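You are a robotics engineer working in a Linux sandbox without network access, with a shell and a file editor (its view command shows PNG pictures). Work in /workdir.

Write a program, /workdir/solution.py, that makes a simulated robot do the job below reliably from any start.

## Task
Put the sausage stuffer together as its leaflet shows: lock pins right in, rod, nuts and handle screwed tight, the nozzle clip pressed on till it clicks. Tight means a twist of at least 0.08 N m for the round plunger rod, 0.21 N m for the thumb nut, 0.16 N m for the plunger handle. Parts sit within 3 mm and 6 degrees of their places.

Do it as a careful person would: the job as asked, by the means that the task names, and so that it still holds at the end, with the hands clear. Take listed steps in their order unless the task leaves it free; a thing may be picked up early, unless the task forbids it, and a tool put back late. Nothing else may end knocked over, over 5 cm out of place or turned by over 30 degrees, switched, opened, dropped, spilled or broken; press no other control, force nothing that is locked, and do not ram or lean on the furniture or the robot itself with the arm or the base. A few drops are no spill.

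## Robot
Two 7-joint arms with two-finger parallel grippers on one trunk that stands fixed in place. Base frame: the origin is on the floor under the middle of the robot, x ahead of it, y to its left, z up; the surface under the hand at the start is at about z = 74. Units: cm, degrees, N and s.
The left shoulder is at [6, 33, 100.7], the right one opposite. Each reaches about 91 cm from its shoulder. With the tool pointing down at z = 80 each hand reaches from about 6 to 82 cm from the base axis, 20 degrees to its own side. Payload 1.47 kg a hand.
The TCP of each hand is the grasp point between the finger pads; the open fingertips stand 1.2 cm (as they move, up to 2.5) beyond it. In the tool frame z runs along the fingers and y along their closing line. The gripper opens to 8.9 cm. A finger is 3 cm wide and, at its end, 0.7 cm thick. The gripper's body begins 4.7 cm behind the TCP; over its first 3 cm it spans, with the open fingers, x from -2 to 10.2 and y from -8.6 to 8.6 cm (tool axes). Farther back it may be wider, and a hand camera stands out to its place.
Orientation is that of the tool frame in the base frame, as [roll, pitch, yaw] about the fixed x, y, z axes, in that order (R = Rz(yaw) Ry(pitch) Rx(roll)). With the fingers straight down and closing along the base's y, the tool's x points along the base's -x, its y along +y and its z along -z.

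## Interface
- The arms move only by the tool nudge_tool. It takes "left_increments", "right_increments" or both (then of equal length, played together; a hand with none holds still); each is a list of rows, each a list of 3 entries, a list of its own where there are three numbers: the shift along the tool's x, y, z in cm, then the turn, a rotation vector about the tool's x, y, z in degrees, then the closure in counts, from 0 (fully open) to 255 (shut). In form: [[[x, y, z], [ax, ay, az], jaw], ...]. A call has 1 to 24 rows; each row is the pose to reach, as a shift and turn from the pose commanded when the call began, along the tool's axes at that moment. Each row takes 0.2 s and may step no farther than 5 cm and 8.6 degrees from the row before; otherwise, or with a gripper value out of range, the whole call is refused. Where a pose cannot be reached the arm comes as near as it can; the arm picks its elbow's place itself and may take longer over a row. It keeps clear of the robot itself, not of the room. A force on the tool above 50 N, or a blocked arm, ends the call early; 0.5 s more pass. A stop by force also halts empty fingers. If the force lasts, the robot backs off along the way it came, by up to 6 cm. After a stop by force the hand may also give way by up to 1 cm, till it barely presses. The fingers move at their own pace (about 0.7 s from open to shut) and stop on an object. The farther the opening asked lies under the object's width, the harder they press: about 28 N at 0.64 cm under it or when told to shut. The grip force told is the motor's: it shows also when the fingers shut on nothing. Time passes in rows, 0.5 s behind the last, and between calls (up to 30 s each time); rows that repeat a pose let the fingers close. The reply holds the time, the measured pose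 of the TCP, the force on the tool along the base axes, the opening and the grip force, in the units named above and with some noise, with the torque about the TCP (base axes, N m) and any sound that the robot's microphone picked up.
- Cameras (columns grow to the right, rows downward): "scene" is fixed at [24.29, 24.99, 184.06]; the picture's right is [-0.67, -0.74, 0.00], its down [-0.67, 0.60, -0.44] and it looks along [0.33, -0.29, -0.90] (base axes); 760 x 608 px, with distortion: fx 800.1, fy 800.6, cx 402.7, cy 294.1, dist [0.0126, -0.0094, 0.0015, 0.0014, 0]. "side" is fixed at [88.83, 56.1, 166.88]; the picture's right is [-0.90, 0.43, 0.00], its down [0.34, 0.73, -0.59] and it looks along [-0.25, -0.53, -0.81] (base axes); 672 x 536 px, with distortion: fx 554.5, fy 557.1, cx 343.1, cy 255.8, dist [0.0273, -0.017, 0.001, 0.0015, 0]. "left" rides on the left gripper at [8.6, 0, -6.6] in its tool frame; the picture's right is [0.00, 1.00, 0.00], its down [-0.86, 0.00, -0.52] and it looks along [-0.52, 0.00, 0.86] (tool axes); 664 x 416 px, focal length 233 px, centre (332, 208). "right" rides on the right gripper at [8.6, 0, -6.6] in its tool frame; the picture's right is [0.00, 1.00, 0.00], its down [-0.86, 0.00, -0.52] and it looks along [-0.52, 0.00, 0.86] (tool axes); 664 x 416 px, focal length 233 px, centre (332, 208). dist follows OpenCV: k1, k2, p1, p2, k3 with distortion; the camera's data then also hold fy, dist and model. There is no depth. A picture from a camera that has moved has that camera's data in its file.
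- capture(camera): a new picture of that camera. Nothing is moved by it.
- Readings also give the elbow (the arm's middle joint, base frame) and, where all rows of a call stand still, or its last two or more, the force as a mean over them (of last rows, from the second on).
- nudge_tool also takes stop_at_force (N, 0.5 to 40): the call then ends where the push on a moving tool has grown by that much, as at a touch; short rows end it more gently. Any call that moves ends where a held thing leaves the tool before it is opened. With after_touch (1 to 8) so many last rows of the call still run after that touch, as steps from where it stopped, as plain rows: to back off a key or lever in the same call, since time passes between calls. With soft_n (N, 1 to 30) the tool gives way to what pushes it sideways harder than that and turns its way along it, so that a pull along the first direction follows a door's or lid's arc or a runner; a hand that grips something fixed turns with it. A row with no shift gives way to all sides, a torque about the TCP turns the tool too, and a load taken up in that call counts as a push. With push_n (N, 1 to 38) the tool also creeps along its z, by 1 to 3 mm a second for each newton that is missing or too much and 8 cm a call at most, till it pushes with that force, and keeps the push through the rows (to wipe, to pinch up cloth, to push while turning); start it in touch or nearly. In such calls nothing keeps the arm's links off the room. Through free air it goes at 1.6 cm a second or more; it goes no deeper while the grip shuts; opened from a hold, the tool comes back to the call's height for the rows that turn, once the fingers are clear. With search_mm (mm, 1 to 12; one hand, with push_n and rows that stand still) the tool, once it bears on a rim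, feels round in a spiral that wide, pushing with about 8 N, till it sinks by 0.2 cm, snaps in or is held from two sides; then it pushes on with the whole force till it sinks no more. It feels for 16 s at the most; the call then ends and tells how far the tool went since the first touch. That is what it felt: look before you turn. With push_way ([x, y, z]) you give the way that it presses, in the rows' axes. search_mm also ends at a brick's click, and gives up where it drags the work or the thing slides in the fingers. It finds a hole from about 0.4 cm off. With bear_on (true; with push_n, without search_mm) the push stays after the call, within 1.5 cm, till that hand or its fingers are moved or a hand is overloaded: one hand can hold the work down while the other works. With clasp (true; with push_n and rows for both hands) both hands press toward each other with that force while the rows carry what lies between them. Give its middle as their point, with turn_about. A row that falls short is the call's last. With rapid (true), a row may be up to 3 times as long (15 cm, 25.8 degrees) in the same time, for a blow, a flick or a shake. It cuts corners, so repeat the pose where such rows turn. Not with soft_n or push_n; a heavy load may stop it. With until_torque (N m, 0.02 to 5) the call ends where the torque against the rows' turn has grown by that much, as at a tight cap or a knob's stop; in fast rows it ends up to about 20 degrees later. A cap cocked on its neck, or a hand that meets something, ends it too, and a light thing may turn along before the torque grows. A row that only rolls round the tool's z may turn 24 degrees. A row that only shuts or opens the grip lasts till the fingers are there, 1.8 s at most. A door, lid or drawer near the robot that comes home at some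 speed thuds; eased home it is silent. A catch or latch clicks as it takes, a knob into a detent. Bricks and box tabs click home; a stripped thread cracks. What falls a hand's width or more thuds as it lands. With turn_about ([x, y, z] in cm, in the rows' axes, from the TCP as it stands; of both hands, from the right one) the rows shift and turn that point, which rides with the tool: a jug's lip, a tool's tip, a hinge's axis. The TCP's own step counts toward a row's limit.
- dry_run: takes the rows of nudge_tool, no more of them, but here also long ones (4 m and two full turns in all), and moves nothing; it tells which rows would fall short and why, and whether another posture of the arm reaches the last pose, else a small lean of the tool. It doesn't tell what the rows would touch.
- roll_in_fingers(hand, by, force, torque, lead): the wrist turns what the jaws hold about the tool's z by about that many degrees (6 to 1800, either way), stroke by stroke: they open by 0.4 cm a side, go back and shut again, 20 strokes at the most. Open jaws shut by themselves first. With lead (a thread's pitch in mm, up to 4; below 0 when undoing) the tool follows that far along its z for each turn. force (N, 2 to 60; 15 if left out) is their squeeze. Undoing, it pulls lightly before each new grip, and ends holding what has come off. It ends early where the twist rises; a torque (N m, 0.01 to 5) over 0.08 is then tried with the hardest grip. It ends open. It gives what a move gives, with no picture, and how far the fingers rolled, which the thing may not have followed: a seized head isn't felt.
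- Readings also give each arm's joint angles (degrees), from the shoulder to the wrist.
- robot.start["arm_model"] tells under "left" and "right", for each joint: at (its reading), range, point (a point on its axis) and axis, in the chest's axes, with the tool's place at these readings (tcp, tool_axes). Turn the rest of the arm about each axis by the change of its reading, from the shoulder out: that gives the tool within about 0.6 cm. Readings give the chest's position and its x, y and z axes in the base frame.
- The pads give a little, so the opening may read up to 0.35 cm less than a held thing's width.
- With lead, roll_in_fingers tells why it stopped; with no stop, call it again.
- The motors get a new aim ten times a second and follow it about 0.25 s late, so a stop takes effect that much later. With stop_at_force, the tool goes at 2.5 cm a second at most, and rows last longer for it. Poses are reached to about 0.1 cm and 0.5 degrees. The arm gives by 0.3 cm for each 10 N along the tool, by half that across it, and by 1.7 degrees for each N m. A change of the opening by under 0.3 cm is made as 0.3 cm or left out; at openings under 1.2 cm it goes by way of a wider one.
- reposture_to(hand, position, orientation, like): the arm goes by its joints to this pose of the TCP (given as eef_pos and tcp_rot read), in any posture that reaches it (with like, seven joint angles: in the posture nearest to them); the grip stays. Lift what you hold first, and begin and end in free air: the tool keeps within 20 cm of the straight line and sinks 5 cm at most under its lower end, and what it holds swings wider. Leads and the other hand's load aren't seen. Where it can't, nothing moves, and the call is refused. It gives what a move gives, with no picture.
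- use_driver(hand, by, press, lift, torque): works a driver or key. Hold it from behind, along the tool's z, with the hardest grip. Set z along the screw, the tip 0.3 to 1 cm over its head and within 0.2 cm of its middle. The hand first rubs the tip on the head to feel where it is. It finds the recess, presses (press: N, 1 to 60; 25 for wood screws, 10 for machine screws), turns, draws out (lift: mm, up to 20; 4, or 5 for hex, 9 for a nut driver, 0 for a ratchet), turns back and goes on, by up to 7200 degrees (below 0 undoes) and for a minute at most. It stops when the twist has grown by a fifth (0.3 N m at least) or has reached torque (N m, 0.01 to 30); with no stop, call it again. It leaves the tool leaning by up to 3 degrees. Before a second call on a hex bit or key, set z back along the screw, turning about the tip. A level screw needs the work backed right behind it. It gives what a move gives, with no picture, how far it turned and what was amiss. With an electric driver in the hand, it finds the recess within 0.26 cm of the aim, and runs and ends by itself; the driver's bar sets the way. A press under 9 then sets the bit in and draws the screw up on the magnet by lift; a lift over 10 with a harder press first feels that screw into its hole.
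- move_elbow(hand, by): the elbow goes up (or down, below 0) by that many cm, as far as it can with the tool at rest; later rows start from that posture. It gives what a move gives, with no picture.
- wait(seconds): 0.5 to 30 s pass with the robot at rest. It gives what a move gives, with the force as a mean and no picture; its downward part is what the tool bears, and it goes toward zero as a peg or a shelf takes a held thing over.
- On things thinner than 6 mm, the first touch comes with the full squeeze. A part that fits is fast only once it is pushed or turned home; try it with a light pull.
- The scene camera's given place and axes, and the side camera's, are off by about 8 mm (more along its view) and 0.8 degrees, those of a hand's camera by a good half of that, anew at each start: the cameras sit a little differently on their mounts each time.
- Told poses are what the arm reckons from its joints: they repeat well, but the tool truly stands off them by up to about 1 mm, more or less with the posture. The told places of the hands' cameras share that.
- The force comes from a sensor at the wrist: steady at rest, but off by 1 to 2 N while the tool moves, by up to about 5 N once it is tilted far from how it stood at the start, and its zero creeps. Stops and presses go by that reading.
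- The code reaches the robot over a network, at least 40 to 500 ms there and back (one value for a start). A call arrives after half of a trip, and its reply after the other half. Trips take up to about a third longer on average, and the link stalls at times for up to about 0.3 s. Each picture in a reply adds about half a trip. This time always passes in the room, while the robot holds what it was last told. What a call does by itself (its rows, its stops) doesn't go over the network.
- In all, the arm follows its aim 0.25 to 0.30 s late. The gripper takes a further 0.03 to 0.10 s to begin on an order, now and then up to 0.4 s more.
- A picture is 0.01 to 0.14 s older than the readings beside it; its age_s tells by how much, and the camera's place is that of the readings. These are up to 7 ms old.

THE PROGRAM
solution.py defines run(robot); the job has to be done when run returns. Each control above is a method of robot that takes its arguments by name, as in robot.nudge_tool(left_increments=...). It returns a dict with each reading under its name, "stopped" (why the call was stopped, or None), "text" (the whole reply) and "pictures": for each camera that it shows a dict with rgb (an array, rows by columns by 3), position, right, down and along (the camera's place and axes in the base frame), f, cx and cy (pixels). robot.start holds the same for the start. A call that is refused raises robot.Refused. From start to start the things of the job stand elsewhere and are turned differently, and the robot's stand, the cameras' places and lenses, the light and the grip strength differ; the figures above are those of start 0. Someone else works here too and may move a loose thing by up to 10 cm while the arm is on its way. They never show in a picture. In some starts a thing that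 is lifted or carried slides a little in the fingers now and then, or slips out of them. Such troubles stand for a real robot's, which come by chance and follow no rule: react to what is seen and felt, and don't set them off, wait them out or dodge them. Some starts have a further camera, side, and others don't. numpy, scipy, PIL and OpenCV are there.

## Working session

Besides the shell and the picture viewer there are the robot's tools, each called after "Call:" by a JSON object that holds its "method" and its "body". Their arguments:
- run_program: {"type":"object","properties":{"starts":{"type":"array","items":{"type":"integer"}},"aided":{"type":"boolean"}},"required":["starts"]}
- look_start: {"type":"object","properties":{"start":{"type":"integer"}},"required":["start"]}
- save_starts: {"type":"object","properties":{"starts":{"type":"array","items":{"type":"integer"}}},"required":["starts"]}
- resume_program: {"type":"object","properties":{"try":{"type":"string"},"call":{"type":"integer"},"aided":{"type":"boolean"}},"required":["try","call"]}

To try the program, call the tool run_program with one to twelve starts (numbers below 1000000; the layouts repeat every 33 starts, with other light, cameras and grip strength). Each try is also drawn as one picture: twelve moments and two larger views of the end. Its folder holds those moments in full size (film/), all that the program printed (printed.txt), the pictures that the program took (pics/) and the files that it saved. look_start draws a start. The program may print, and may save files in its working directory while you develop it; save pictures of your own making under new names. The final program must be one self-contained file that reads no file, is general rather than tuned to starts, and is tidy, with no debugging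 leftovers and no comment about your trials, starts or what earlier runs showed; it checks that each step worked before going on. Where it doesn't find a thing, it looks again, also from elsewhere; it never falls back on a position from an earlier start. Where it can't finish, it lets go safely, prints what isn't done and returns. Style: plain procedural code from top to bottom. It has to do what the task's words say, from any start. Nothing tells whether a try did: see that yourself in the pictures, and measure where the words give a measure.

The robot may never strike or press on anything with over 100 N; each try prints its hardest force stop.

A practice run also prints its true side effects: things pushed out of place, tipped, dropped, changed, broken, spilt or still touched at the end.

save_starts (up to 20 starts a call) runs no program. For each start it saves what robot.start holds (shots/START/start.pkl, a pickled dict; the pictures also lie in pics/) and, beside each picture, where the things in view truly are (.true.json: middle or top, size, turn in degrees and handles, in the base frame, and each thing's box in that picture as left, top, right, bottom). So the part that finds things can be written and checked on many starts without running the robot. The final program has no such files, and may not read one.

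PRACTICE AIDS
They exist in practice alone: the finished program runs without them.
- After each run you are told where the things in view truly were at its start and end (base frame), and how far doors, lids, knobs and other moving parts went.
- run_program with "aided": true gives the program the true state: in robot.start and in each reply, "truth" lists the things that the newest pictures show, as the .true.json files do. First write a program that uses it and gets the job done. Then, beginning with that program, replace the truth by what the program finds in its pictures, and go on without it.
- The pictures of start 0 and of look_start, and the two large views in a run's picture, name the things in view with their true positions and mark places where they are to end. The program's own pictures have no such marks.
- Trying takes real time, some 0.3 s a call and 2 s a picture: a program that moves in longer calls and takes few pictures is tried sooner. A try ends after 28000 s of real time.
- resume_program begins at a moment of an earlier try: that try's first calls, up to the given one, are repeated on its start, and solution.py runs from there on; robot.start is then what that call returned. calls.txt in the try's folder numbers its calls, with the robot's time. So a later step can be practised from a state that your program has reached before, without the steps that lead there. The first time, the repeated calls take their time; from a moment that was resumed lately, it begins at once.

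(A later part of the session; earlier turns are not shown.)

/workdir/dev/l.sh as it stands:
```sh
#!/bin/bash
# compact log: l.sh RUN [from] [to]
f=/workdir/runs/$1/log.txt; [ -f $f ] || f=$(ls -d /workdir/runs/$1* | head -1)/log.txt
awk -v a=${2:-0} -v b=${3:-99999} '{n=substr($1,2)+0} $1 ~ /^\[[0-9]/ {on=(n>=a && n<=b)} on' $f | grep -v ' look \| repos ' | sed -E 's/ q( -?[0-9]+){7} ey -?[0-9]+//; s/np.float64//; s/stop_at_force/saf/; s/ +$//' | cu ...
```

Call:
{"method": "run_program", "body": {"starts": [27,28,29,30,31,33,2,4,8,1,15,5], "aided": true}}

```text
start 27: the program ran to its end; ended at 1126 s after 611 calls; force stops 0; side effects: none; picture: runs/043_start27/film.png
truly, at the start (base frame, cm): stuffer base middle [66.4, 9.0, 77.7], turned -98.0 degrees; yellow gasket middle [55.1, -14.0, 75.5], turned -88.0 degrees; white piston middle [92.9, -21.2, 76.3], turned 151.0 degrees; blue seal middle [55.6, -25.5, 75.6], turned -88.0 degrees; steel barrel middle [73.1, -11.1, 79.0], turned -97.0 degrees; square post middle [73.3, 37.8, 84.3], turned -89.0 degrees; lock pin middle [51.8, 14.0, 74.8], turned -85.0 degrees; square post middle [73.5, 27.8, 84.3], turned -89.0 degrees; lock pin middle [51.8, 6.1, 74.8], turned -102.0 degrees; red crossbar middle [64.1, -14.5, 74.7], turned -84.0 degrees; white nozzle middle [66.0, 46.5, 76.8], turned -79.0 degrees; thumb nut middle [45.6, 8.7, 74.9], turned 49.0 degrees; thumb nut middle [42.5, -10.8, 74.9], turned 164.0 degrees; round plunger rod middle [73.4, 32.8, 81.1], turned -89.0 degrees; plunger handle middle [55.3, 31.4, 75.1], turned 76.0 degrees; nozzle clip middle [47.9, 20.8, 74.7], turned -148.0 degrees
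truly, at the end (base frame, cm): stuffer base middle [56.5, 6.1, 77.7], turned -96.0 degrees; yellow gasket middle [56.5, 6.0, 80.3], turned -137.0 degrees; white piston middle [56.5, 6.1, 83.7], turned -173.0 degrees; blue seal middle [56.5, 6.1, 82.8], turned 180.0 degrees; steel barrel middle [56.6, 6.0, 85.6], turned 79.0 degrees; square post middle [55.7, -2.1, 85.0], turned -95.0 degrees; lock pin middle [57.4, -2.2, 77.5], turned 81.0 degrees; square post middle [57.3, 14.2, 85.0], turned -96.0 degrees; lock pin middle [36.0, -3.0, 74.8], turned -165.0 degrees; red crossbar middle [45.0, -27.0, 74.7], turned 95.0 degrees; white nozzle middle [66.0, 46.5, 76.8], turned -79.0 degrees; thumb nut middle [45.6, 8.7, 74.9], turned 49.0 degrees; thumb nut middle [42.5, -10.8, 74.9], turned 164.0 degrees; round plunger rod middle [56.5, 6.1, 91.2], turned 64.0 degrees; plunger handle middle [55.3, 31.4, 75.1], turned 76.0 degrees; nozzle clip middle [45.0, 24.1, 74.7], turned 148.0 degrees
[155] Trouble: the seal slipped out of the fingers.
[284] Trouble: the base is not where it was.
[306] Trouble: the base is not where it was.
[442] Trouble: no hand can press on the pin 1.
[457] Trouble: no hand can press on the pin 1.
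[492] Trouble: no hand can press on the pin 1.
[508] Trouble: no hand can press on the pin 1.
[543] Trouble: no hand can press on the pin 1.
[559] Trouble: no hand can press on the pin 1.
[594] Trouble: no hand can press on the pin 1.
[609] Trouble: no hand can press on the pin 1.
[611] Not done: pin 1, pin 2, crossbar, nut 1, nut 2, handle, nozzle, clip.

start 28: the program ran to its end; ended at 1365 s after 769 calls; force stops 0; side effects: none; picture: runs/043_start28/film.png
truly, at the start (base frame, cm): stuffer base middle [65.3, 8.2, 77.7], turned -88.0 degrees; yellow gasket middle [53.7, -11.0, 75.5], turned -90.0 degrees; white piston middle [84.7, -32.3, 76.3], turned 56.0 degrees; blue seal middle [53.7, -22.5, 75.6], turned -90.0 degrees; steel barrel middle [70.6, -12.4, 79.0], turned -85.0 degrees; square post middle [73.2, 37.3, 84.3], turned -96.0 degrees; lock pin middle [53.9, 4.6, 74.8], turned -61.0 degrees; square post middle [72.3, 27.4, 84.3], turned -96.0 degrees; lock pin middle [50.7, 14.1, 74.8], turned -57.0 degrees; red crossbar middle [61.9, -24.7, 74.7], turned 91.0 degrees; white nozzle middle [59.0, 41.8, 76.8], turned -72.0 degrees; thumb nut middle [54.2, -0.9, 74.9], turned -15.0 degrees; thumb nut middle [44.0, 3.9, 74.9], turned -61.0 degrees; round plunger rod middle [72.8, 32.3, 81.1], turned -96.0 degrees; plunger handle middle [60.8, 27.6, 75.1], turned -117.0 degrees; nozzle clip middle [49.5, 27.5, 74.7], turned -111.0 degrees
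truly, at the end (base frame, cm): stuffer base middle [56.6, 7.5, 77.7], turned -93.0 degrees; yellow gasket middle [56.6, 7.4, 80.3], turned -152.0 degrees; white piston middle [56.7, 7.4, 83.7], turned -66.0 degrees; blue seal middle [56.7, 7.5, 82.8], turned 43.0 degrees; steel barrel middle [56.6, 7.5, 85.6], turned 16.0 degrees; square post middle [57.0, 15.6, 85.0], turned 84.0 degrees; lock pin middle [55.2, -0.7, 77.6], turned -91.0 degrees; square post middle [56.1, -0.7, 85.0], turned -96.0 degrees; lock pin middle [56.2, 15.7, 77.6], turned -91.0 degrees; red crossbar middle [56.6, 7.4, 92.7], turned -93.0 degrees; white nozzle middle [46.9, 8.0, 77.6], turned -93.0 degrees; thumb nut middle [56.1, -0.7, 94.3], turned -71.0 degrees; thumb nut middle [57.0, 15.6, 94.3], turned 135.0 degrees; round plunger rod middle [56.7, 7.4, 91.2], turned 147.0 degrees; plunger handle middle [56.7, 7.4, 97.9], turned -94.0 degrees; nozzle clip middle [51.0, 7.8, 79.8], turned 87.0 degrees
[769] The sausage stuffer is put together.

start 29: the program ran to its end; ended at 1443 s after 747 calls; force stops 0; side effects: none; picture: runs/043_start29/film.png
truly, at the start (base frame, cm): stuffer base middle [67.9, 7.2, 77.7], turned -87.0 degrees; yellow gasket middle [54.2, -11.7, 75.5], turned -88.0 degrees; white piston middle [70.6, -28.2, 76.3], turned -121.0 degrees; blue seal middle [54.6, -23.2, 75.6], turned -88.0 degrees; steel barrel middle [68.9, -16.3, 79.0], turned -86.0 degrees; square post middle [73.8, 32.8, 84.3], turned -102.0 degrees; lock pin middle [48.0, 15.9, 74.8], turned -100.0 degrees; square post middle [71.7, 23.0, 84.3], turned -102.0 degrees; lock pin middle [49.3, 7.4, 74.8], turned -89.0 degrees; red crossbar middle [50.2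, -34.2, 74.7], turned 16.0 degrees; white nozzle middle [57.1, 39.4, 76.8], turned -120.0 degrees; thumb nut middle [47.0, 2.5, 74.9], turned -26.0 degrees; thumb nut middle [45.3, -15.7, 74.9], turned -40.0 degrees; round plunger rod middle [72.7, 27.9, 81.1], turned -102.0 degrees; plunger handle middle [57.3, 25.7, 75.1], turned -68.0 degrees; nozzle clip middle [36.0, 17.0, 74.7], turned 109.0 degrees
truly, at the end (base frame, cm): stuffer base middle [56.5, 7.3, 77.7], turned -88.0 degrees; yellow gasket middle [56.6, 7.2, 80.3], turned 20.0 degrees; white piston middle [56.5, 7.1, 83.7], turned -54.0 degrees; blue seal middle [56.5, 7.2, 82.8], turned -2.0 degrees; steel barrel middle [56.5, 7.3, 85.6], turned 96.0 degrees; square post middle [56.3, 15.5, 85.0], turned 89.0 degrees; lock pin middle [55.4, 15.4, 77.6], turned -92.0 degrees; square post middle [56.8, -0.9, 85.0], turned -91.0 degrees; lock pin middle [55.9, -0.9, 77.6], turned -87.0 degrees; red crossbar middle [56.6, 7.3, 92.7], turned -87.0 degrees; white nozzle middle [46.9, 7.0, 77.6], turned -88.0 degrees; thumb nut middle [56.2, 15.5, 94.3], turned 54.0 degrees; thumb nut middle [56.8, -0.9, 94.3], turned -65.0 degrees; round plunger rod middle [56.5, 7.1, 91.2], turned -97.0 degrees; plunger handle middle [56.5, 7.1, 97.9], turned 92.0 degrees; nozzle clip middle [51.0, 7.1, 79.8], turned 92.0 degrees
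[719] Trouble: the clip has moved.
[747] The sausage stuffer is put together.

start 30: the program ran to its end; ended at 1623 s after 871 calls; force stops 0; side effects: none; picture: runs/043_start30/film.png
truly, at the start (base frame, cm): stuffer base middle [67.4, 9.9, 77.7], turned -96.0 degrees; yellow gasket middle [50.1, -13.3, 75.5], turned -84.0 degrees; white piston middle [77.9, -35.2, 76.3], turned 20.0 degrees; blue seal middle [51.2, -24.7, 75.6], turned -84.0 degrees; steel barrel middle [72.6, -18.1, 79.0], turned 109.0 degrees; square post middle [72.8, 39.8, 84.3], turned -87.0 degrees; lock pin middle [48.5, 17.4, 74.8], turned -98.0 degrees; square post middle [73.4, 29.8, 84.3], turned -87.0 degrees; lock pin middle [48.3, 8.9, 74.8], turned -82.0 degrees; red crossbar middle [62.8, -15.2, 74.7], turned -96.0 degrees; white nozzle middle [59.2, 38.1, 76.8], turned -68.0 degrees; thumb nut middle [56.1, 5.1, 74.9], turned 0.0 degrees; thumb nut middle [44.9, -4.4, 74.9], turned 4.0 degrees; round plunger rod middle [73.1, 34.8, 81.1], turned -87.0 degrees; plunger handle middle [60.4, 26.4, 75.1], turned -162.0 degrees; nozzle clip middle [50.0, 31.1, 74.7], turned 79.0 degrees
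truly, at the end (base frame, cm): stuffer base middle [61.1, 2.9, 77.7], turned -98.0 degrees; yellow gasket middle [61.1, 2.8, 80.3], turned 179.0 degrees; white piston middle [61.2, 2.9, 83.7], turned 33.0 degrees; blue seal middle [61.2, 2.9, 82.8], turned 4.0 degrees; steel barrel middle [61.2, 2.9, 85.6], turned -169.0 degrees; square post middle [62.1, 11.0, 85.0], turned 80.0 degrees; lock pin middle [61.3, 11.1, 77.6], turned -101.0 degrees; square post middle [60.0, -5.3, 85.0], turned -100.0 degrees; lock pin middle [59.1, -5.1, 77.6], turned -99.0 degrees; red crossbar middle [61.1, 2.9, 92.7], turned 83.0 degrees; white nozzle middle [51.5, 4.2, 77.6], turned -99.0 degrees; thumb nut middle [62.1, 11.0, 94.3], turned 86.0 degrees; thumb nut middle [60.0, -5.3, 94.3], turned 88.0 degrees; round plunger rod middle [61.2, 2.9, 91.2], turned -62.0 degrees; plunger handle middle [61.2, 2.9, 97.9], turned -98.0 degrees; nozzle clip middle [55.6, 3.6, 79.8], turned 83.0 degrees
[329] Trouble: the right arm cannot reach where it should go.
[330] Trouble: the right arm cannot reach where it should go.
[351] Trouble: the left arm cannot reach where it should go.
[352] Trouble: the left arm cannot reach where it should go.
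[871] The sausage stuffer is put together.

start 31: the program ran to its end; ended at 1543 s after 738 calls; force stops 0; side effects: none; picture: runs/043_start31/film.png
truly, at the start (base frame, cm): stuffer base middle [65.8, 7.6, 77.7], turned -89.0 degrees; yellow gasket middle [52.9, -12.9, 75.5], turned -91.0 degrees; white piston middle [70.6, -24.0, 76.3], turned -2.0 degrees; blue seal middle [52.6, -24.4, 75.6], turned -91.0 degrees; steel barrel middle [72.8, -12.6, 79.0], turned -100.0 degrees; square post middle [73.1, 36.0, 84.3], turned -99.0 degrees; lock pin middle [46.5, 9.6, 74.8], turned -95.0 degrees; square post middle [71.6, 26.1, 84.3], turned -99.0 degrees; lock pin middle [54.1, -3.5, 74.8], turned -59.0 degrees; red crossbar middle [61.9, -18.5, 74.7], turned -88.0 degrees; white nozzle middle [58.6, 36.3, 76.8], turned -94.0 degrees; thumb nut middle [55.1, 11.2, 74.9], turned 118.0 degrees; thumb nut middle [45.8, -3.3, 74.9], turned -58.0 degrees; round plunger rod middle [72.4, 31.0, 81.1], turned -99.0 degrees; plunger handle middle [58.5, 23.7, 75.1], turned -11.0 degrees; nozzle clip middle [49.5, 30.4, 74.7], turned -6.0 degrees
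truly, at the end (base frame, cm): stuffer base middle [58.7, 5.7, 77.7], turned -88.0 degrees; yellow gasket middle [58.7, 5.7, 80.3], turned -149.0 degrees; white piston middle [58.7, 5.6, 83.7], turned -1.0 degrees; blue seal middle [58.7, 5.7, 82.8], turned -11.0 degrees; steel barrel middle [58.6, 5.7, 85.6], turned -9.0 degrees; square post middle [58.4, 13.9, 85.0], turned 89.0 degrees; lock pin middle [57.6, 13.9, 77.6], turned -90.0 degrees; square post middle [58.9, -2.5, 85.0], turned -92.0 degrees; lock pin middle [58.1, -2.5, 77.6], turned -85.0 degrees; red crossbar middle [58.6, 5.7, 92.7], turned -88.0 degrees; white nozzle middle [49.0, 5.3, 77.6], turned -88.0 degrees; thumb nut middle [58.4, 13.9, 94.3], turned 92.0 degrees; thumb nut middle [58.9, -2.5, 94.3], turned 20.0 degrees; round plunger rod middle [58.7, 5.6, 91.2], turned 151.0 degrees; plunger handle middle [58.7, 5.6, 97.9], turned -88.0 degrees; nozzle clip middle [53.1, 5.5, 79.8], turned 92.0 degrees
[738] The sausage stuffer is put together.

start 33: the program ran to its end; ended at 1386 s after 752 calls; force stops 0; side effects: none; picture: runs/043_start33/film.png
truly, at the start (base frame, cm): stuffer base middle [73.5, 1.8, 77.7], turned -81.0 degrees; yellow gasket middle [58.2, -20.7, 75.5], turned -91.0 degrees; white piston middle [83.3, -35.8, 76.3], turned 152.0 degrees; blue seal middle [58.0, -32.2, 75.6], turned -91.0 degrees; steel barrel middle [72.4, -17.9, 79.0], turned -99.0 degrees; square post middle [73.9, 29.5, 84.3], turned -99.0 degrees; lock pin middle [58.4, 16.4, 74.8], turned -97.0 degrees; square post middle [72.4, 19.6, 84.3], turned -99.0 degrees; lock pin middle [54.8, 7.5, 74.8], turned -111.0 degrees; red crossbar middle [45.2, -16.4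, 74.7], turned -64.0 degrees; white nozzle middle [72.5, 37.6, 76.8], turned -99.0 degrees; thumb nut middle [43.9, 7.3, 74.9], turned -24.0 degrees; thumb nut middle [56.5, -2.4, 74.9], turned 45.0 degrees; round plunger rod middle [73.1, 24.5, 81.1], turned -99.0 degrees; plunger handle middle [65.2, 28.1, 75.1], turned 88.0 degrees; nozzle clip middle [55.1, 28.6, 74.7], turned -105.0 degrees
truly, at the end (base frame, cm): stuffer base middle [59.9, 0.2, 77.7], turned -90.0 degrees; yellow gasket middle [60.0, 0.1, 80.3], turned 15.0 degrees; white piston middle [60.0, 0.2, 83.7], turned 7.0 degrees; blue seal middle [60.0, 0.2, 82.8], turned 111.0 degrees; steel barrel middle [60.0, 0.2, 85.6], turned -84.0 degrees; square post middle [59.9, 8.4, 85.0], turned 89.0 degrees; lock pin middle [59.1, 8.3, 77.6], turned -93.0 degrees; square post middle [60.0, -8.1, 85.0], turned -92.0 degrees; lock pin middle [59.1, -8.0, 77.6], turned -87.0 degrees; red crossbar middle [59.9, 0.1, 92.7], turned 91.0 degrees; white nozzle middle [50.3, 0.2, 77.6], turned 82.0 degrees; thumb nut middle [59.9, 8.4, 94.3], turned -93.0 degrees; thumb nut middle [60.0, -8.1, 94.3], turned -141.0 degrees; round plunger rod middle [60.0, 0.2, 91.2], turned -118.0 degrees; plunger handle middle [60.0, 0.2, 97.9], turned 90.0 degrees; nozzle clip middle [54.4, 0.1, 79.8], turned 91.0 degrees
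[674] Trouble: the nozzle slipped out of the fingers.
[752] The sausage stuffer is put together.

start 2: the program ran to its end; ended at 1299 s after 758 calls; force stops 0; side effects: none; picture: runs/043_start2/film.png
truly, at the start (base frame, cm): stuffer base middle [70.1, 8.0, 77.7], turned -92.0 degrees; yellow gasket middle [52.6, -13.8, 75.5], turned -94.0 degrees; white piston middle [69.4, -31.0, 76.3], turned -83.0 degrees; blue seal middle [51.8, -25.2, 75.6], turned -94.0 degrees; steel barrel middle [69.4, -12.8, 79.0], turned 123.0 degrees; square post middle [73.5, 35.5, 84.3], turned -90.0 degrees; lock pin middle [55.1, 17.8, 74.8], turned -82.0 degrees; square post middle [73.5, 25.5, 84.3], turned -90.0 degrees; lock pin middle [57.8, 11.8, 74.8], turned -107.0 degrees; red crossbar middle [40.7, -15.3, 74.7], turned -107.0 degrees; white nozzle middle [50.0, 39.4, 76.8], turned -96.0 degrees; thumb nut middle [52.3, 4.6, 74.9], turned -163.0 degrees; thumb nut middle [46.2, 3.7, 74.9], turned -58.0 degrees; round plunger rod middle [73.5, 30.5, 81.1], turned -90.0 degrees; plunger handle middle [55.5, 28.9, 75.1], turned -2.0 degrees; nozzle clip middle [45.2, 29.6, 74.7], turned 112.0 degrees
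truly, at the end (base frame, cm): stuffer base middle [57.8, 5.4, 77.7], turned -87.0 degrees; yellow gasket middle [57.8, 5.3, 80.3], turned -166.0 degrees; white piston middle [57.9, 5.5, 83.7], turned 11.0 degrees; blue seal middle [57.9, 5.4, 82.8], turned -30.0 degrees; steel barrel middle [57.8, 5.4, 85.6], turned -146.0 degrees; square post middle [57.3, 13.6, 85.0], turned 90.0 degrees; lock pin middle [56.5, 13.5, 77.6], turned -90.0 degrees; square post middle [58.2, -2.8, 85.0], turned -90.0 degrees; lock pin middle [57.4, -2.8, 77.6], turned -88.0 degrees; red crossbar middle [57.9, 5.4, 92.7], turned 94.0 degrees; white nozzle middle [48.1, 4.8, 77.6], turned -87.0 degrees; thumb nut middle [57.3, 13.6, 94.3], turned 157.0 degrees; thumb nut middle [58.2, -2.8, 94.3], turned -53.0 degrees; round plunger rod middle [57.9, 5.5, 91.2], turned 121.0 degrees; plunger handle middle [57.9, 5.5, 97.9], turned 93.0 degrees; nozzle clip middle [52.2, 5.1, 79.8], turned 94.0 degrees
[116] Trouble: the piston has moved.
[119] Trouble: the piston has moved.
[758] The sausage stuffer is put together.

start 4: the program ran to its end; ended at 1363 s after 716 calls; force stops 0; side effects: none; picture: runs/043_start4/film.png
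truly, at the start (base frame, cm): stuffer base middle [69.6, -3.6, 77.7], turned -83.0 degrees; yellow gasket middle [52.4, -22.2, 75.5], turned -85.0 degrees; white piston middle [69.3, -22.3, 76.3], turned 156.0 degrees; blue seal middle [53.3, -33.7, 75.6], turned -85.0 degrees; steel barrel middle [35.2, -10.5, 79.0], turned -4.0 degrees; square post middle [73.5, 25.5, 84.3], turned -90.0 degrees; lock pin middle [52.7, 5.1, 74.8], turned -103.0 degrees; square post middle [73.5, 15.5, 84.3], turned -90.0 degrees; lock pin middle [57.2, 0.9, 74.8], turned -89.0 degrees; red crossbar middle [68.2, -43.9, 74.7], turned 172.0 degrees; white nozzle middle [61.0, 25.3, 76.8], turned -90.0 degrees; thumb nut middle [57.4, -5.5, 74.9], turned 96.0 degrees; thumb nut middle [49.6, -1.7, 74.9], turned 73.0 degrees; round plunger rod middle [73.5, 20.5, 81.1], turned -90.0 degrees; plunger handle middle [63.3, 14.8, 75.1], turned 141.0 degrees; nozzle clip middle [43.9, 28.6, 74.7], turned -164.0 degrees
truly, at the end (base frame, cm): stuffer base middle [59.1, -2.4, 77.7], turned -88.0 degrees; yellow gasket middle [59.1, -2.4, 80.3], turned -156.0 degrees; white piston middle [59.0, -2.4, 83.7], turned -62.0 degrees; blue seal middle [59.1, -2.3, 82.8], turned 118.0 degrees; steel barrel middle [59.1, -2.4, 85.6], turned -77.0 degrees; square post middle [58.7, 5.8, 85.0], turned -90.0 degrees; lock pin middle [57.9, 5.7, 77.6], turned -90.0 degrees; square post middle [59.4, -10.6, 85.0], turned -88.0 degrees; lock pin middle [58.6, -10.6, 77.6], turned -89.0 degrees; red crossbar middle [59.2, -2.5, 92.7], turned 93.0 degrees; white nozzle middle [49.4, -2.9, 77.6], turned -87.0 degrees; thumb nut middle [59.4, -10.6, 94.3], turned 91.0 degrees; thumb nut middle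 [58.7, 5.8, 94.3], turned -176.0 degrees; round plunger rod middle [59.0, -2.4, 91.2], turned 112.0 degrees; plunger handle middle [59.0, -2.4, 97.9], turned -88.0 degrees; nozzle clip middle [53.5, -2.6, 79.8], turned 92.0 degrees
[716] The sausage stuffer is put together.

start 8: the program ran to its end; ended at 1164 s after 688 calls; force stops 0; side effects: none; picture: runs/043_start8/film.png
truly, at the start (base frame, cm): stuffer base middle [64.7, -1.8, 77.7], turned -88.0 degrees; yellow gasket middle [46.8, -21.9, 75.5], turned -89.0 degrees; white piston middle [77.7, -36.5, 76.3], turned 137.0 degrees; blue seal middle [47.0, -33.4, 75.6], turned -89.0 degrees; steel barrel middle [72.5, -21.4, 79.0], turned -95.0 degrees; square post middle [73.2, 25.0, 84.3], turned -92.0 degrees; lock pin middle [51.5, 10.1, 74.8], turned -97.0 degrees; square post middle [72.9, 15.0, 84.3], turned -92.0 degrees; lock pin middle [50.0, 2.2, 74.8], turned -73.0 degrees; red crossbar middle [62.6, -26.7, 74.7], turned -93.0 degrees; white nozzle middle [54.0, 35.0, 76.8], turned -125.0 degrees; thumb nut middle [45.6, -4.8, 74.9], turned 36.0 degrees; thumb nut middle [49.8, -12.8, 74.9], turned -94.0 degrees; round plunger rod middle [73.0, 20.0, 81.1], turned -92.0 degrees; plunger handle middle [64.7, 18.5, 75.1], turned -76.0 degrees; nozzle clip middle [40.8, 20.2, 74.7], turned -23.0 degrees
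truly, at the end (base frame, cm): stuffer base middle [60.9, -1.0, 77.7], turned -90.0 degrees; yellow gasket middle [60.9, -1.0, 80.3], turned -149.0 degrees; white piston middle [61.0, -1.1, 83.7], turned 89.0 degrees; blue seal middle [61.0, -1.0, 82.8], turned -120.0 degrees; steel barrel middle [60.9, -1.0, 85.6], turned -6.0 degrees; square post middle [60.8, 7.2, 85.0], turned -92.0 degrees; lock pin middle [60.0, 7.1, 77.6], turned -93.0 degrees; square post middle [60.9, -9.2, 85.0], turned -92.0 degrees; lock pin middle [60.1, -9.2, 77.6], turned -87.0 degrees; red crossbar middle [61.0, -1.0, 92.7], turned -90.0 degrees; white nozzle middle [51.2, -1.1, 77.6], turned -90.0 degrees; thumb nut middle [60.8, 7.2, 94.3], turned -172.0 degrees; thumb nut middle [60.9, -9.2, 94.3], turned -88.0 degrees; round plunger rod middle [61.0, -1.1, 91.2], turned 103.0 degrees; plunger handle middle [61.0, -1.1, 97.9], turned -90.0 degrees; nozzle clip middle [55.3, -1.0, 79.8], turned 90.0 degrees
[688] The sausage stuffer is put together.

start 1: the program ran to its end; ended at 1341 s after 740 calls; force stops 0; side effects: none; picture: runs/043_start1/film.png
truly, at the start (base frame, cm): stuffer base middle [65.7, 8.1, 77.7], turned -98.0 degrees; yellow gasket middle [47.2, -8.2, 75.5], turned -98.0 degrees; white piston middle [78.3, -31.0, 76.3], turned 47.0 degrees; blue seal middle [45.5, -19.6, 75.6], turned -98.0 degrees; steel barrel middle [73.6, -11.2, 79.0], turned -89.0 degrees; square post middle [72.8, 38.3, 84.3], turned -97.0 degrees; lock pin middle [52.4, 19.1, 74.8], turned -106.0 degrees; square post middle [71.5, 28.4, 84.3], turned -97.0 degrees; lock pin middle [53.5, 12.0, 74.8], turned -98.0 degrees; red crossbar middle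 [63.1, -21.5, 74.7], turned 97.0 degrees; white nozzle middle [47.8, 37.0, 76.8], turned -88.0 degrees; thumb nut middle [52.8, 5.5, 74.9], turned -83.0 degrees; thumb nut middle [40.1, 11.0, 74.9], turned 73.0 degrees; round plunger rod middle [72.2, 33.4, 81.1], turned -97.0 degrees; plunger handle middle [60.9, 24.8, 75.1], turned 4.0 degrees; nozzle clip middle [44.9, 18.3, 74.7], turned -43.0 degrees
truly, at the end (base frame, cm): stuffer base middle [60.0, 3.5, 77.7], turned -89.0 degrees; yellow gasket middle [60.0, 3.5, 80.3], turned -171.0 degrees; white piston middle [59.9, 3.6, 83.7], turned 51.0 degrees; blue seal middle [59.9, 3.5, 82.8], turned 27.0 degrees; steel barrel middle [60.0, 3.5, 85.6], turned 1.0 degrees; square post middle [59.8, 11.7, 85.0], turned 88.0 degrees; lock pin middle [59.0, 11.7, 77.6], turned -88.0 degrees; square post middle [60.1, -4.7, 85.0], turned -92.0 degrees; lock pin middle [59.2, -4.6, 77.6], turned -86.0 degrees; red crossbar middle [60.0, 3.5, 92.7], turned 91.0 degrees; white nozzle middle [50.3, 3.5, 77.6], turned -89.0 degrees; thumb nut middle [60.1, -4.7, 94.3], turned -172.0 degrees; thumb nut middle [59.8, 11.7, 94.3], turned 31.0 degrees; round plunger rod middle [59.9, 3.6, 91.2], turned -116.0 degrees; plunger handle middle [59.9, 3.6, 97.9], turned 91.0 degrees; nozzle clip middle [54.4, 3.5, 79.8], turned 91.0 degrees
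[740] The sausage stuffer is put together.

start 15: the program ran to its end; ended at 982 s after 402 calls; force stops 0; side effects: none; picture: runs/043_start15/film.png
truly, at the start (base frame, cm): stuffer base middle [68.2, 9.5, 77.7], turned -96.0 degrees; yellow gasket middle [43.6, -11.1, 75.5], turned -74.0 degrees; white piston middle [89.9, -20.7, 76.3], turned 140.0 degrees; blue seal middle [46.8, -22.2, 75.6], turned -74.0 degrees; steel barrel middle [71.8, -14.4, 79.0], turned -92.0 degrees; square post middle [73.5, 35.5, 84.3], turned -90.0 degrees; lock pin middle [50.7, 16.3, 74.8], turned -97.0 degrees; square post middle [73.5, 25.5, 84.3], turned -90.0 degrees; lock pin middle [56.2, 20.6, 74.8], turned -83.0 degrees; red crossbar middle [63.0, -13.8, 74.7], turned -85.0 degrees; white nozzle middle [52.0, 43.0, 76.8], turned -77.0 degrees; thumb nut middle [53.8, 5.7, 74.9], turned -38.0 degrees; thumb nut middle [56.9, -5.4, 74.9], turned 77.0 degrees; round plunger rod middle [73.5, 30.5, 81.1], turned -90.0 degrees; plunger handle middle [58.8, 34.1, 75.1], turned 7.0 degrees; nozzle clip middle [47.9, 22.0, 74.7], turned 164.0 degrees
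truly, at the end (base frame, cm): stuffer base middle [60.1, 1.7, 77.7], turned -89.0 degrees; yellow gasket middle [60.1, 1.8, 80.3], turned -163.0 degrees; white piston middle [60.1, 1.7, 83.7], turned 155.0 degrees; blue seal middle [60.1, 1.7, 82.8], turned -149.0 degrees; steel barrel middle [60.1, 1.8, 85.6], turned -1.0 degrees; square post middle [61.5, 8.8, 84.7], turned 80.0 degrees; lock pin middle [50.7, 16.3, 74.8], turned -97.0 degrees; square post middle [60.2, -6.5, 85.0], turned -89.0 degrees; lock pin middle [56.2, 20.6, 74.8], turned -83.0 degrees; red crossbar middle [57.1, -27.0, 74.7], turned -85.0 degrees; white nozzle middle [52.0, 43.0, 76.8], turned -77.0 degrees; thumb nut middle [41.9, 12.0, 74.9], turned -129.0 degrees; thumb nut middle [36.1, 0.0, 74.9], turned -13.0 degrees; round plunger rod middle [60.1, 1.7, 91.2], turned 70.0 degrees; plunger handle middle [58.8, 34.1, 75.1], turned 7.0 degrees; nozzle clip middle [47.9, 22.0, 74.7], turned 164.0 degrees
[287] Trouble: the post 1 slipped out of the fingers.
[329] Trouble: no hand can get at the post 1.
[348] Trouble: no hand can get at the post 1.
[348] Trouble: no hand can get at the post 1.
[375] Trouble: the fingers did not close on the post 1 as they should.
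[380] Trouble: the post 1 has moved.
[400] Trouble: no hand can get at the post 1.
[400] Trouble: no hand can get at the post 1.
[402] Not done: post 1, pin 1, pin 2, crossbar, nut 1, nut 2, handle, nozzle, clip.

start 5: the program ran to its end; ended at 1514 s after 787 calls; force stops 0; side effects: none; picture: runs/043_start5/film.png
truly, at the start (base frame, cm): stuffer base middle [66.2, 8.2, 77.7], turned -92.0 degrees; yellow gasket middle [53.9, -11.3, 75.5], turned -81.0 degrees; white piston middle [73.6, -30.9, 76.3], turned 31.0 degrees; blue seal middle [55.8, -22.7, 75.6], turned -81.0 degrees; steel barrel middle [72.1, -11.7, 79.0], turned -84.0 degrees; square post middle [71.4, 36.4, 84.3], turned -85.0 degrees; lock pin middle [53.0, 14.1, 74.8], turned -95.0 degrees; square post middle [72.4, 26.5, 84.3], turned -85.0 degrees; lock pin middle [53.2, 9.1, 74.8], turned -60.0 degrees; red crossbar middle [36.7, -13.2, 74.7], turned -114.0 degrees; white nozzle middle [59.0, 44.8, 76.8], turned -76.0 degrees; thumb nut middle [46.3, 8.9, 74.9], turned 38.0 degrees; thumb nut middle [51.9, 3.0, 74.9], turned -30.0 degrees; round plunger rod middle [71.9, 31.5, 81.1], turned -85.0 degrees; plunger handle middle [60.2, 30.5, 75.1], turned 51.0 degrees; nozzle clip middle [51.5, 25.5, 74.7], turned 82.0 degrees
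truly, at the end (base frame, cm): stuffer base middle [57.7, 7.8, 77.7], turned -90.0 degrees; yellow gasket middle [57.8, 7.7, 80.3], turned -155.0 degrees; white piston middle [57.8, 7.7, 83.7], turned -157.0 degrees; blue seal middle [57.8, 7.7, 82.8], turned 47.0 degrees; steel barrel middle [57.8, 7.8, 85.6], turned -9.0 degrees; square post middle [57.7, 16.0, 85.0], turned -92.0 degrees; lock pin middle [56.9, 15.9, 77.6], turned -88.0 degrees; square post middle [57.8, -0.4, 85.0], turned -93.0 degrees; lock pin middle [56.9, -0.4, 77.6], turned -90.0 degrees; red crossbar middle [57.8, 7.8, 92.7], turned 91.0 degrees; white nozzle middle [48.1, 7.8, 77.6], turned -91.0 degrees; thumb nut middle [57.7, 16.0, 94.3], turned -119.0 degrees; thumb nut middle [57.8, -0.4, 94.3], turned 3.0 degrees; round plunger rod middle [57.8, 7.7, 91.2], turned 77.0 degrees; plunger handle middle [57.8, 7.7, 97.9], turned -90.0 degrees; nozzle clip middle [52.2, 7.8, 79.8], turned 91.0 degrees
[122] Trouble: the piston slipped out of the fingers.
[263] Trouble: the barrel has moved.
[787] The sausage stuffer is put together.
```

```bash
cd /workdir; wc -l src/*; ls runs | tail -20; cat dev/m.sh
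```

```text
    17 src/00_head.py
   227 src/10_geom.py
   116 src/20_parts.py
   153 src/25_arm.py
   152 src/30_vision.py
   277 src/40_motion.py
   120 src/50_sight.py
   231 src/60_grasp.py
    54 src/65_survey.py
   228 src/66_locate.py
   318 src/70_handling.py
   322 src/80_steps.py
   139 src/90_run.py
  2354 total
042_start19
042_start20
042_start21
042_start22
042_start23
042_start24
042_start25
042_start26
043_start1
043_start15
043_start2
043_start27
043_start28
043_start29
043_start30
043_start31
043_start33
043_start4
043_start5
043_start8
#!/bin/bash
# like l.sh without planner lines
W=${W:-200} /workdir/dev/l.sh "$@" | grep -v "] grip \|judged" | sed -E 's/ T( -?[0-9.]+){3}//; s/STOP row ([0-9]+) \([a-z ]+\): /STOP\1 /; s/; the commanded.*//; s/nudge //; s/ [0-9]+s\]/]/'
```

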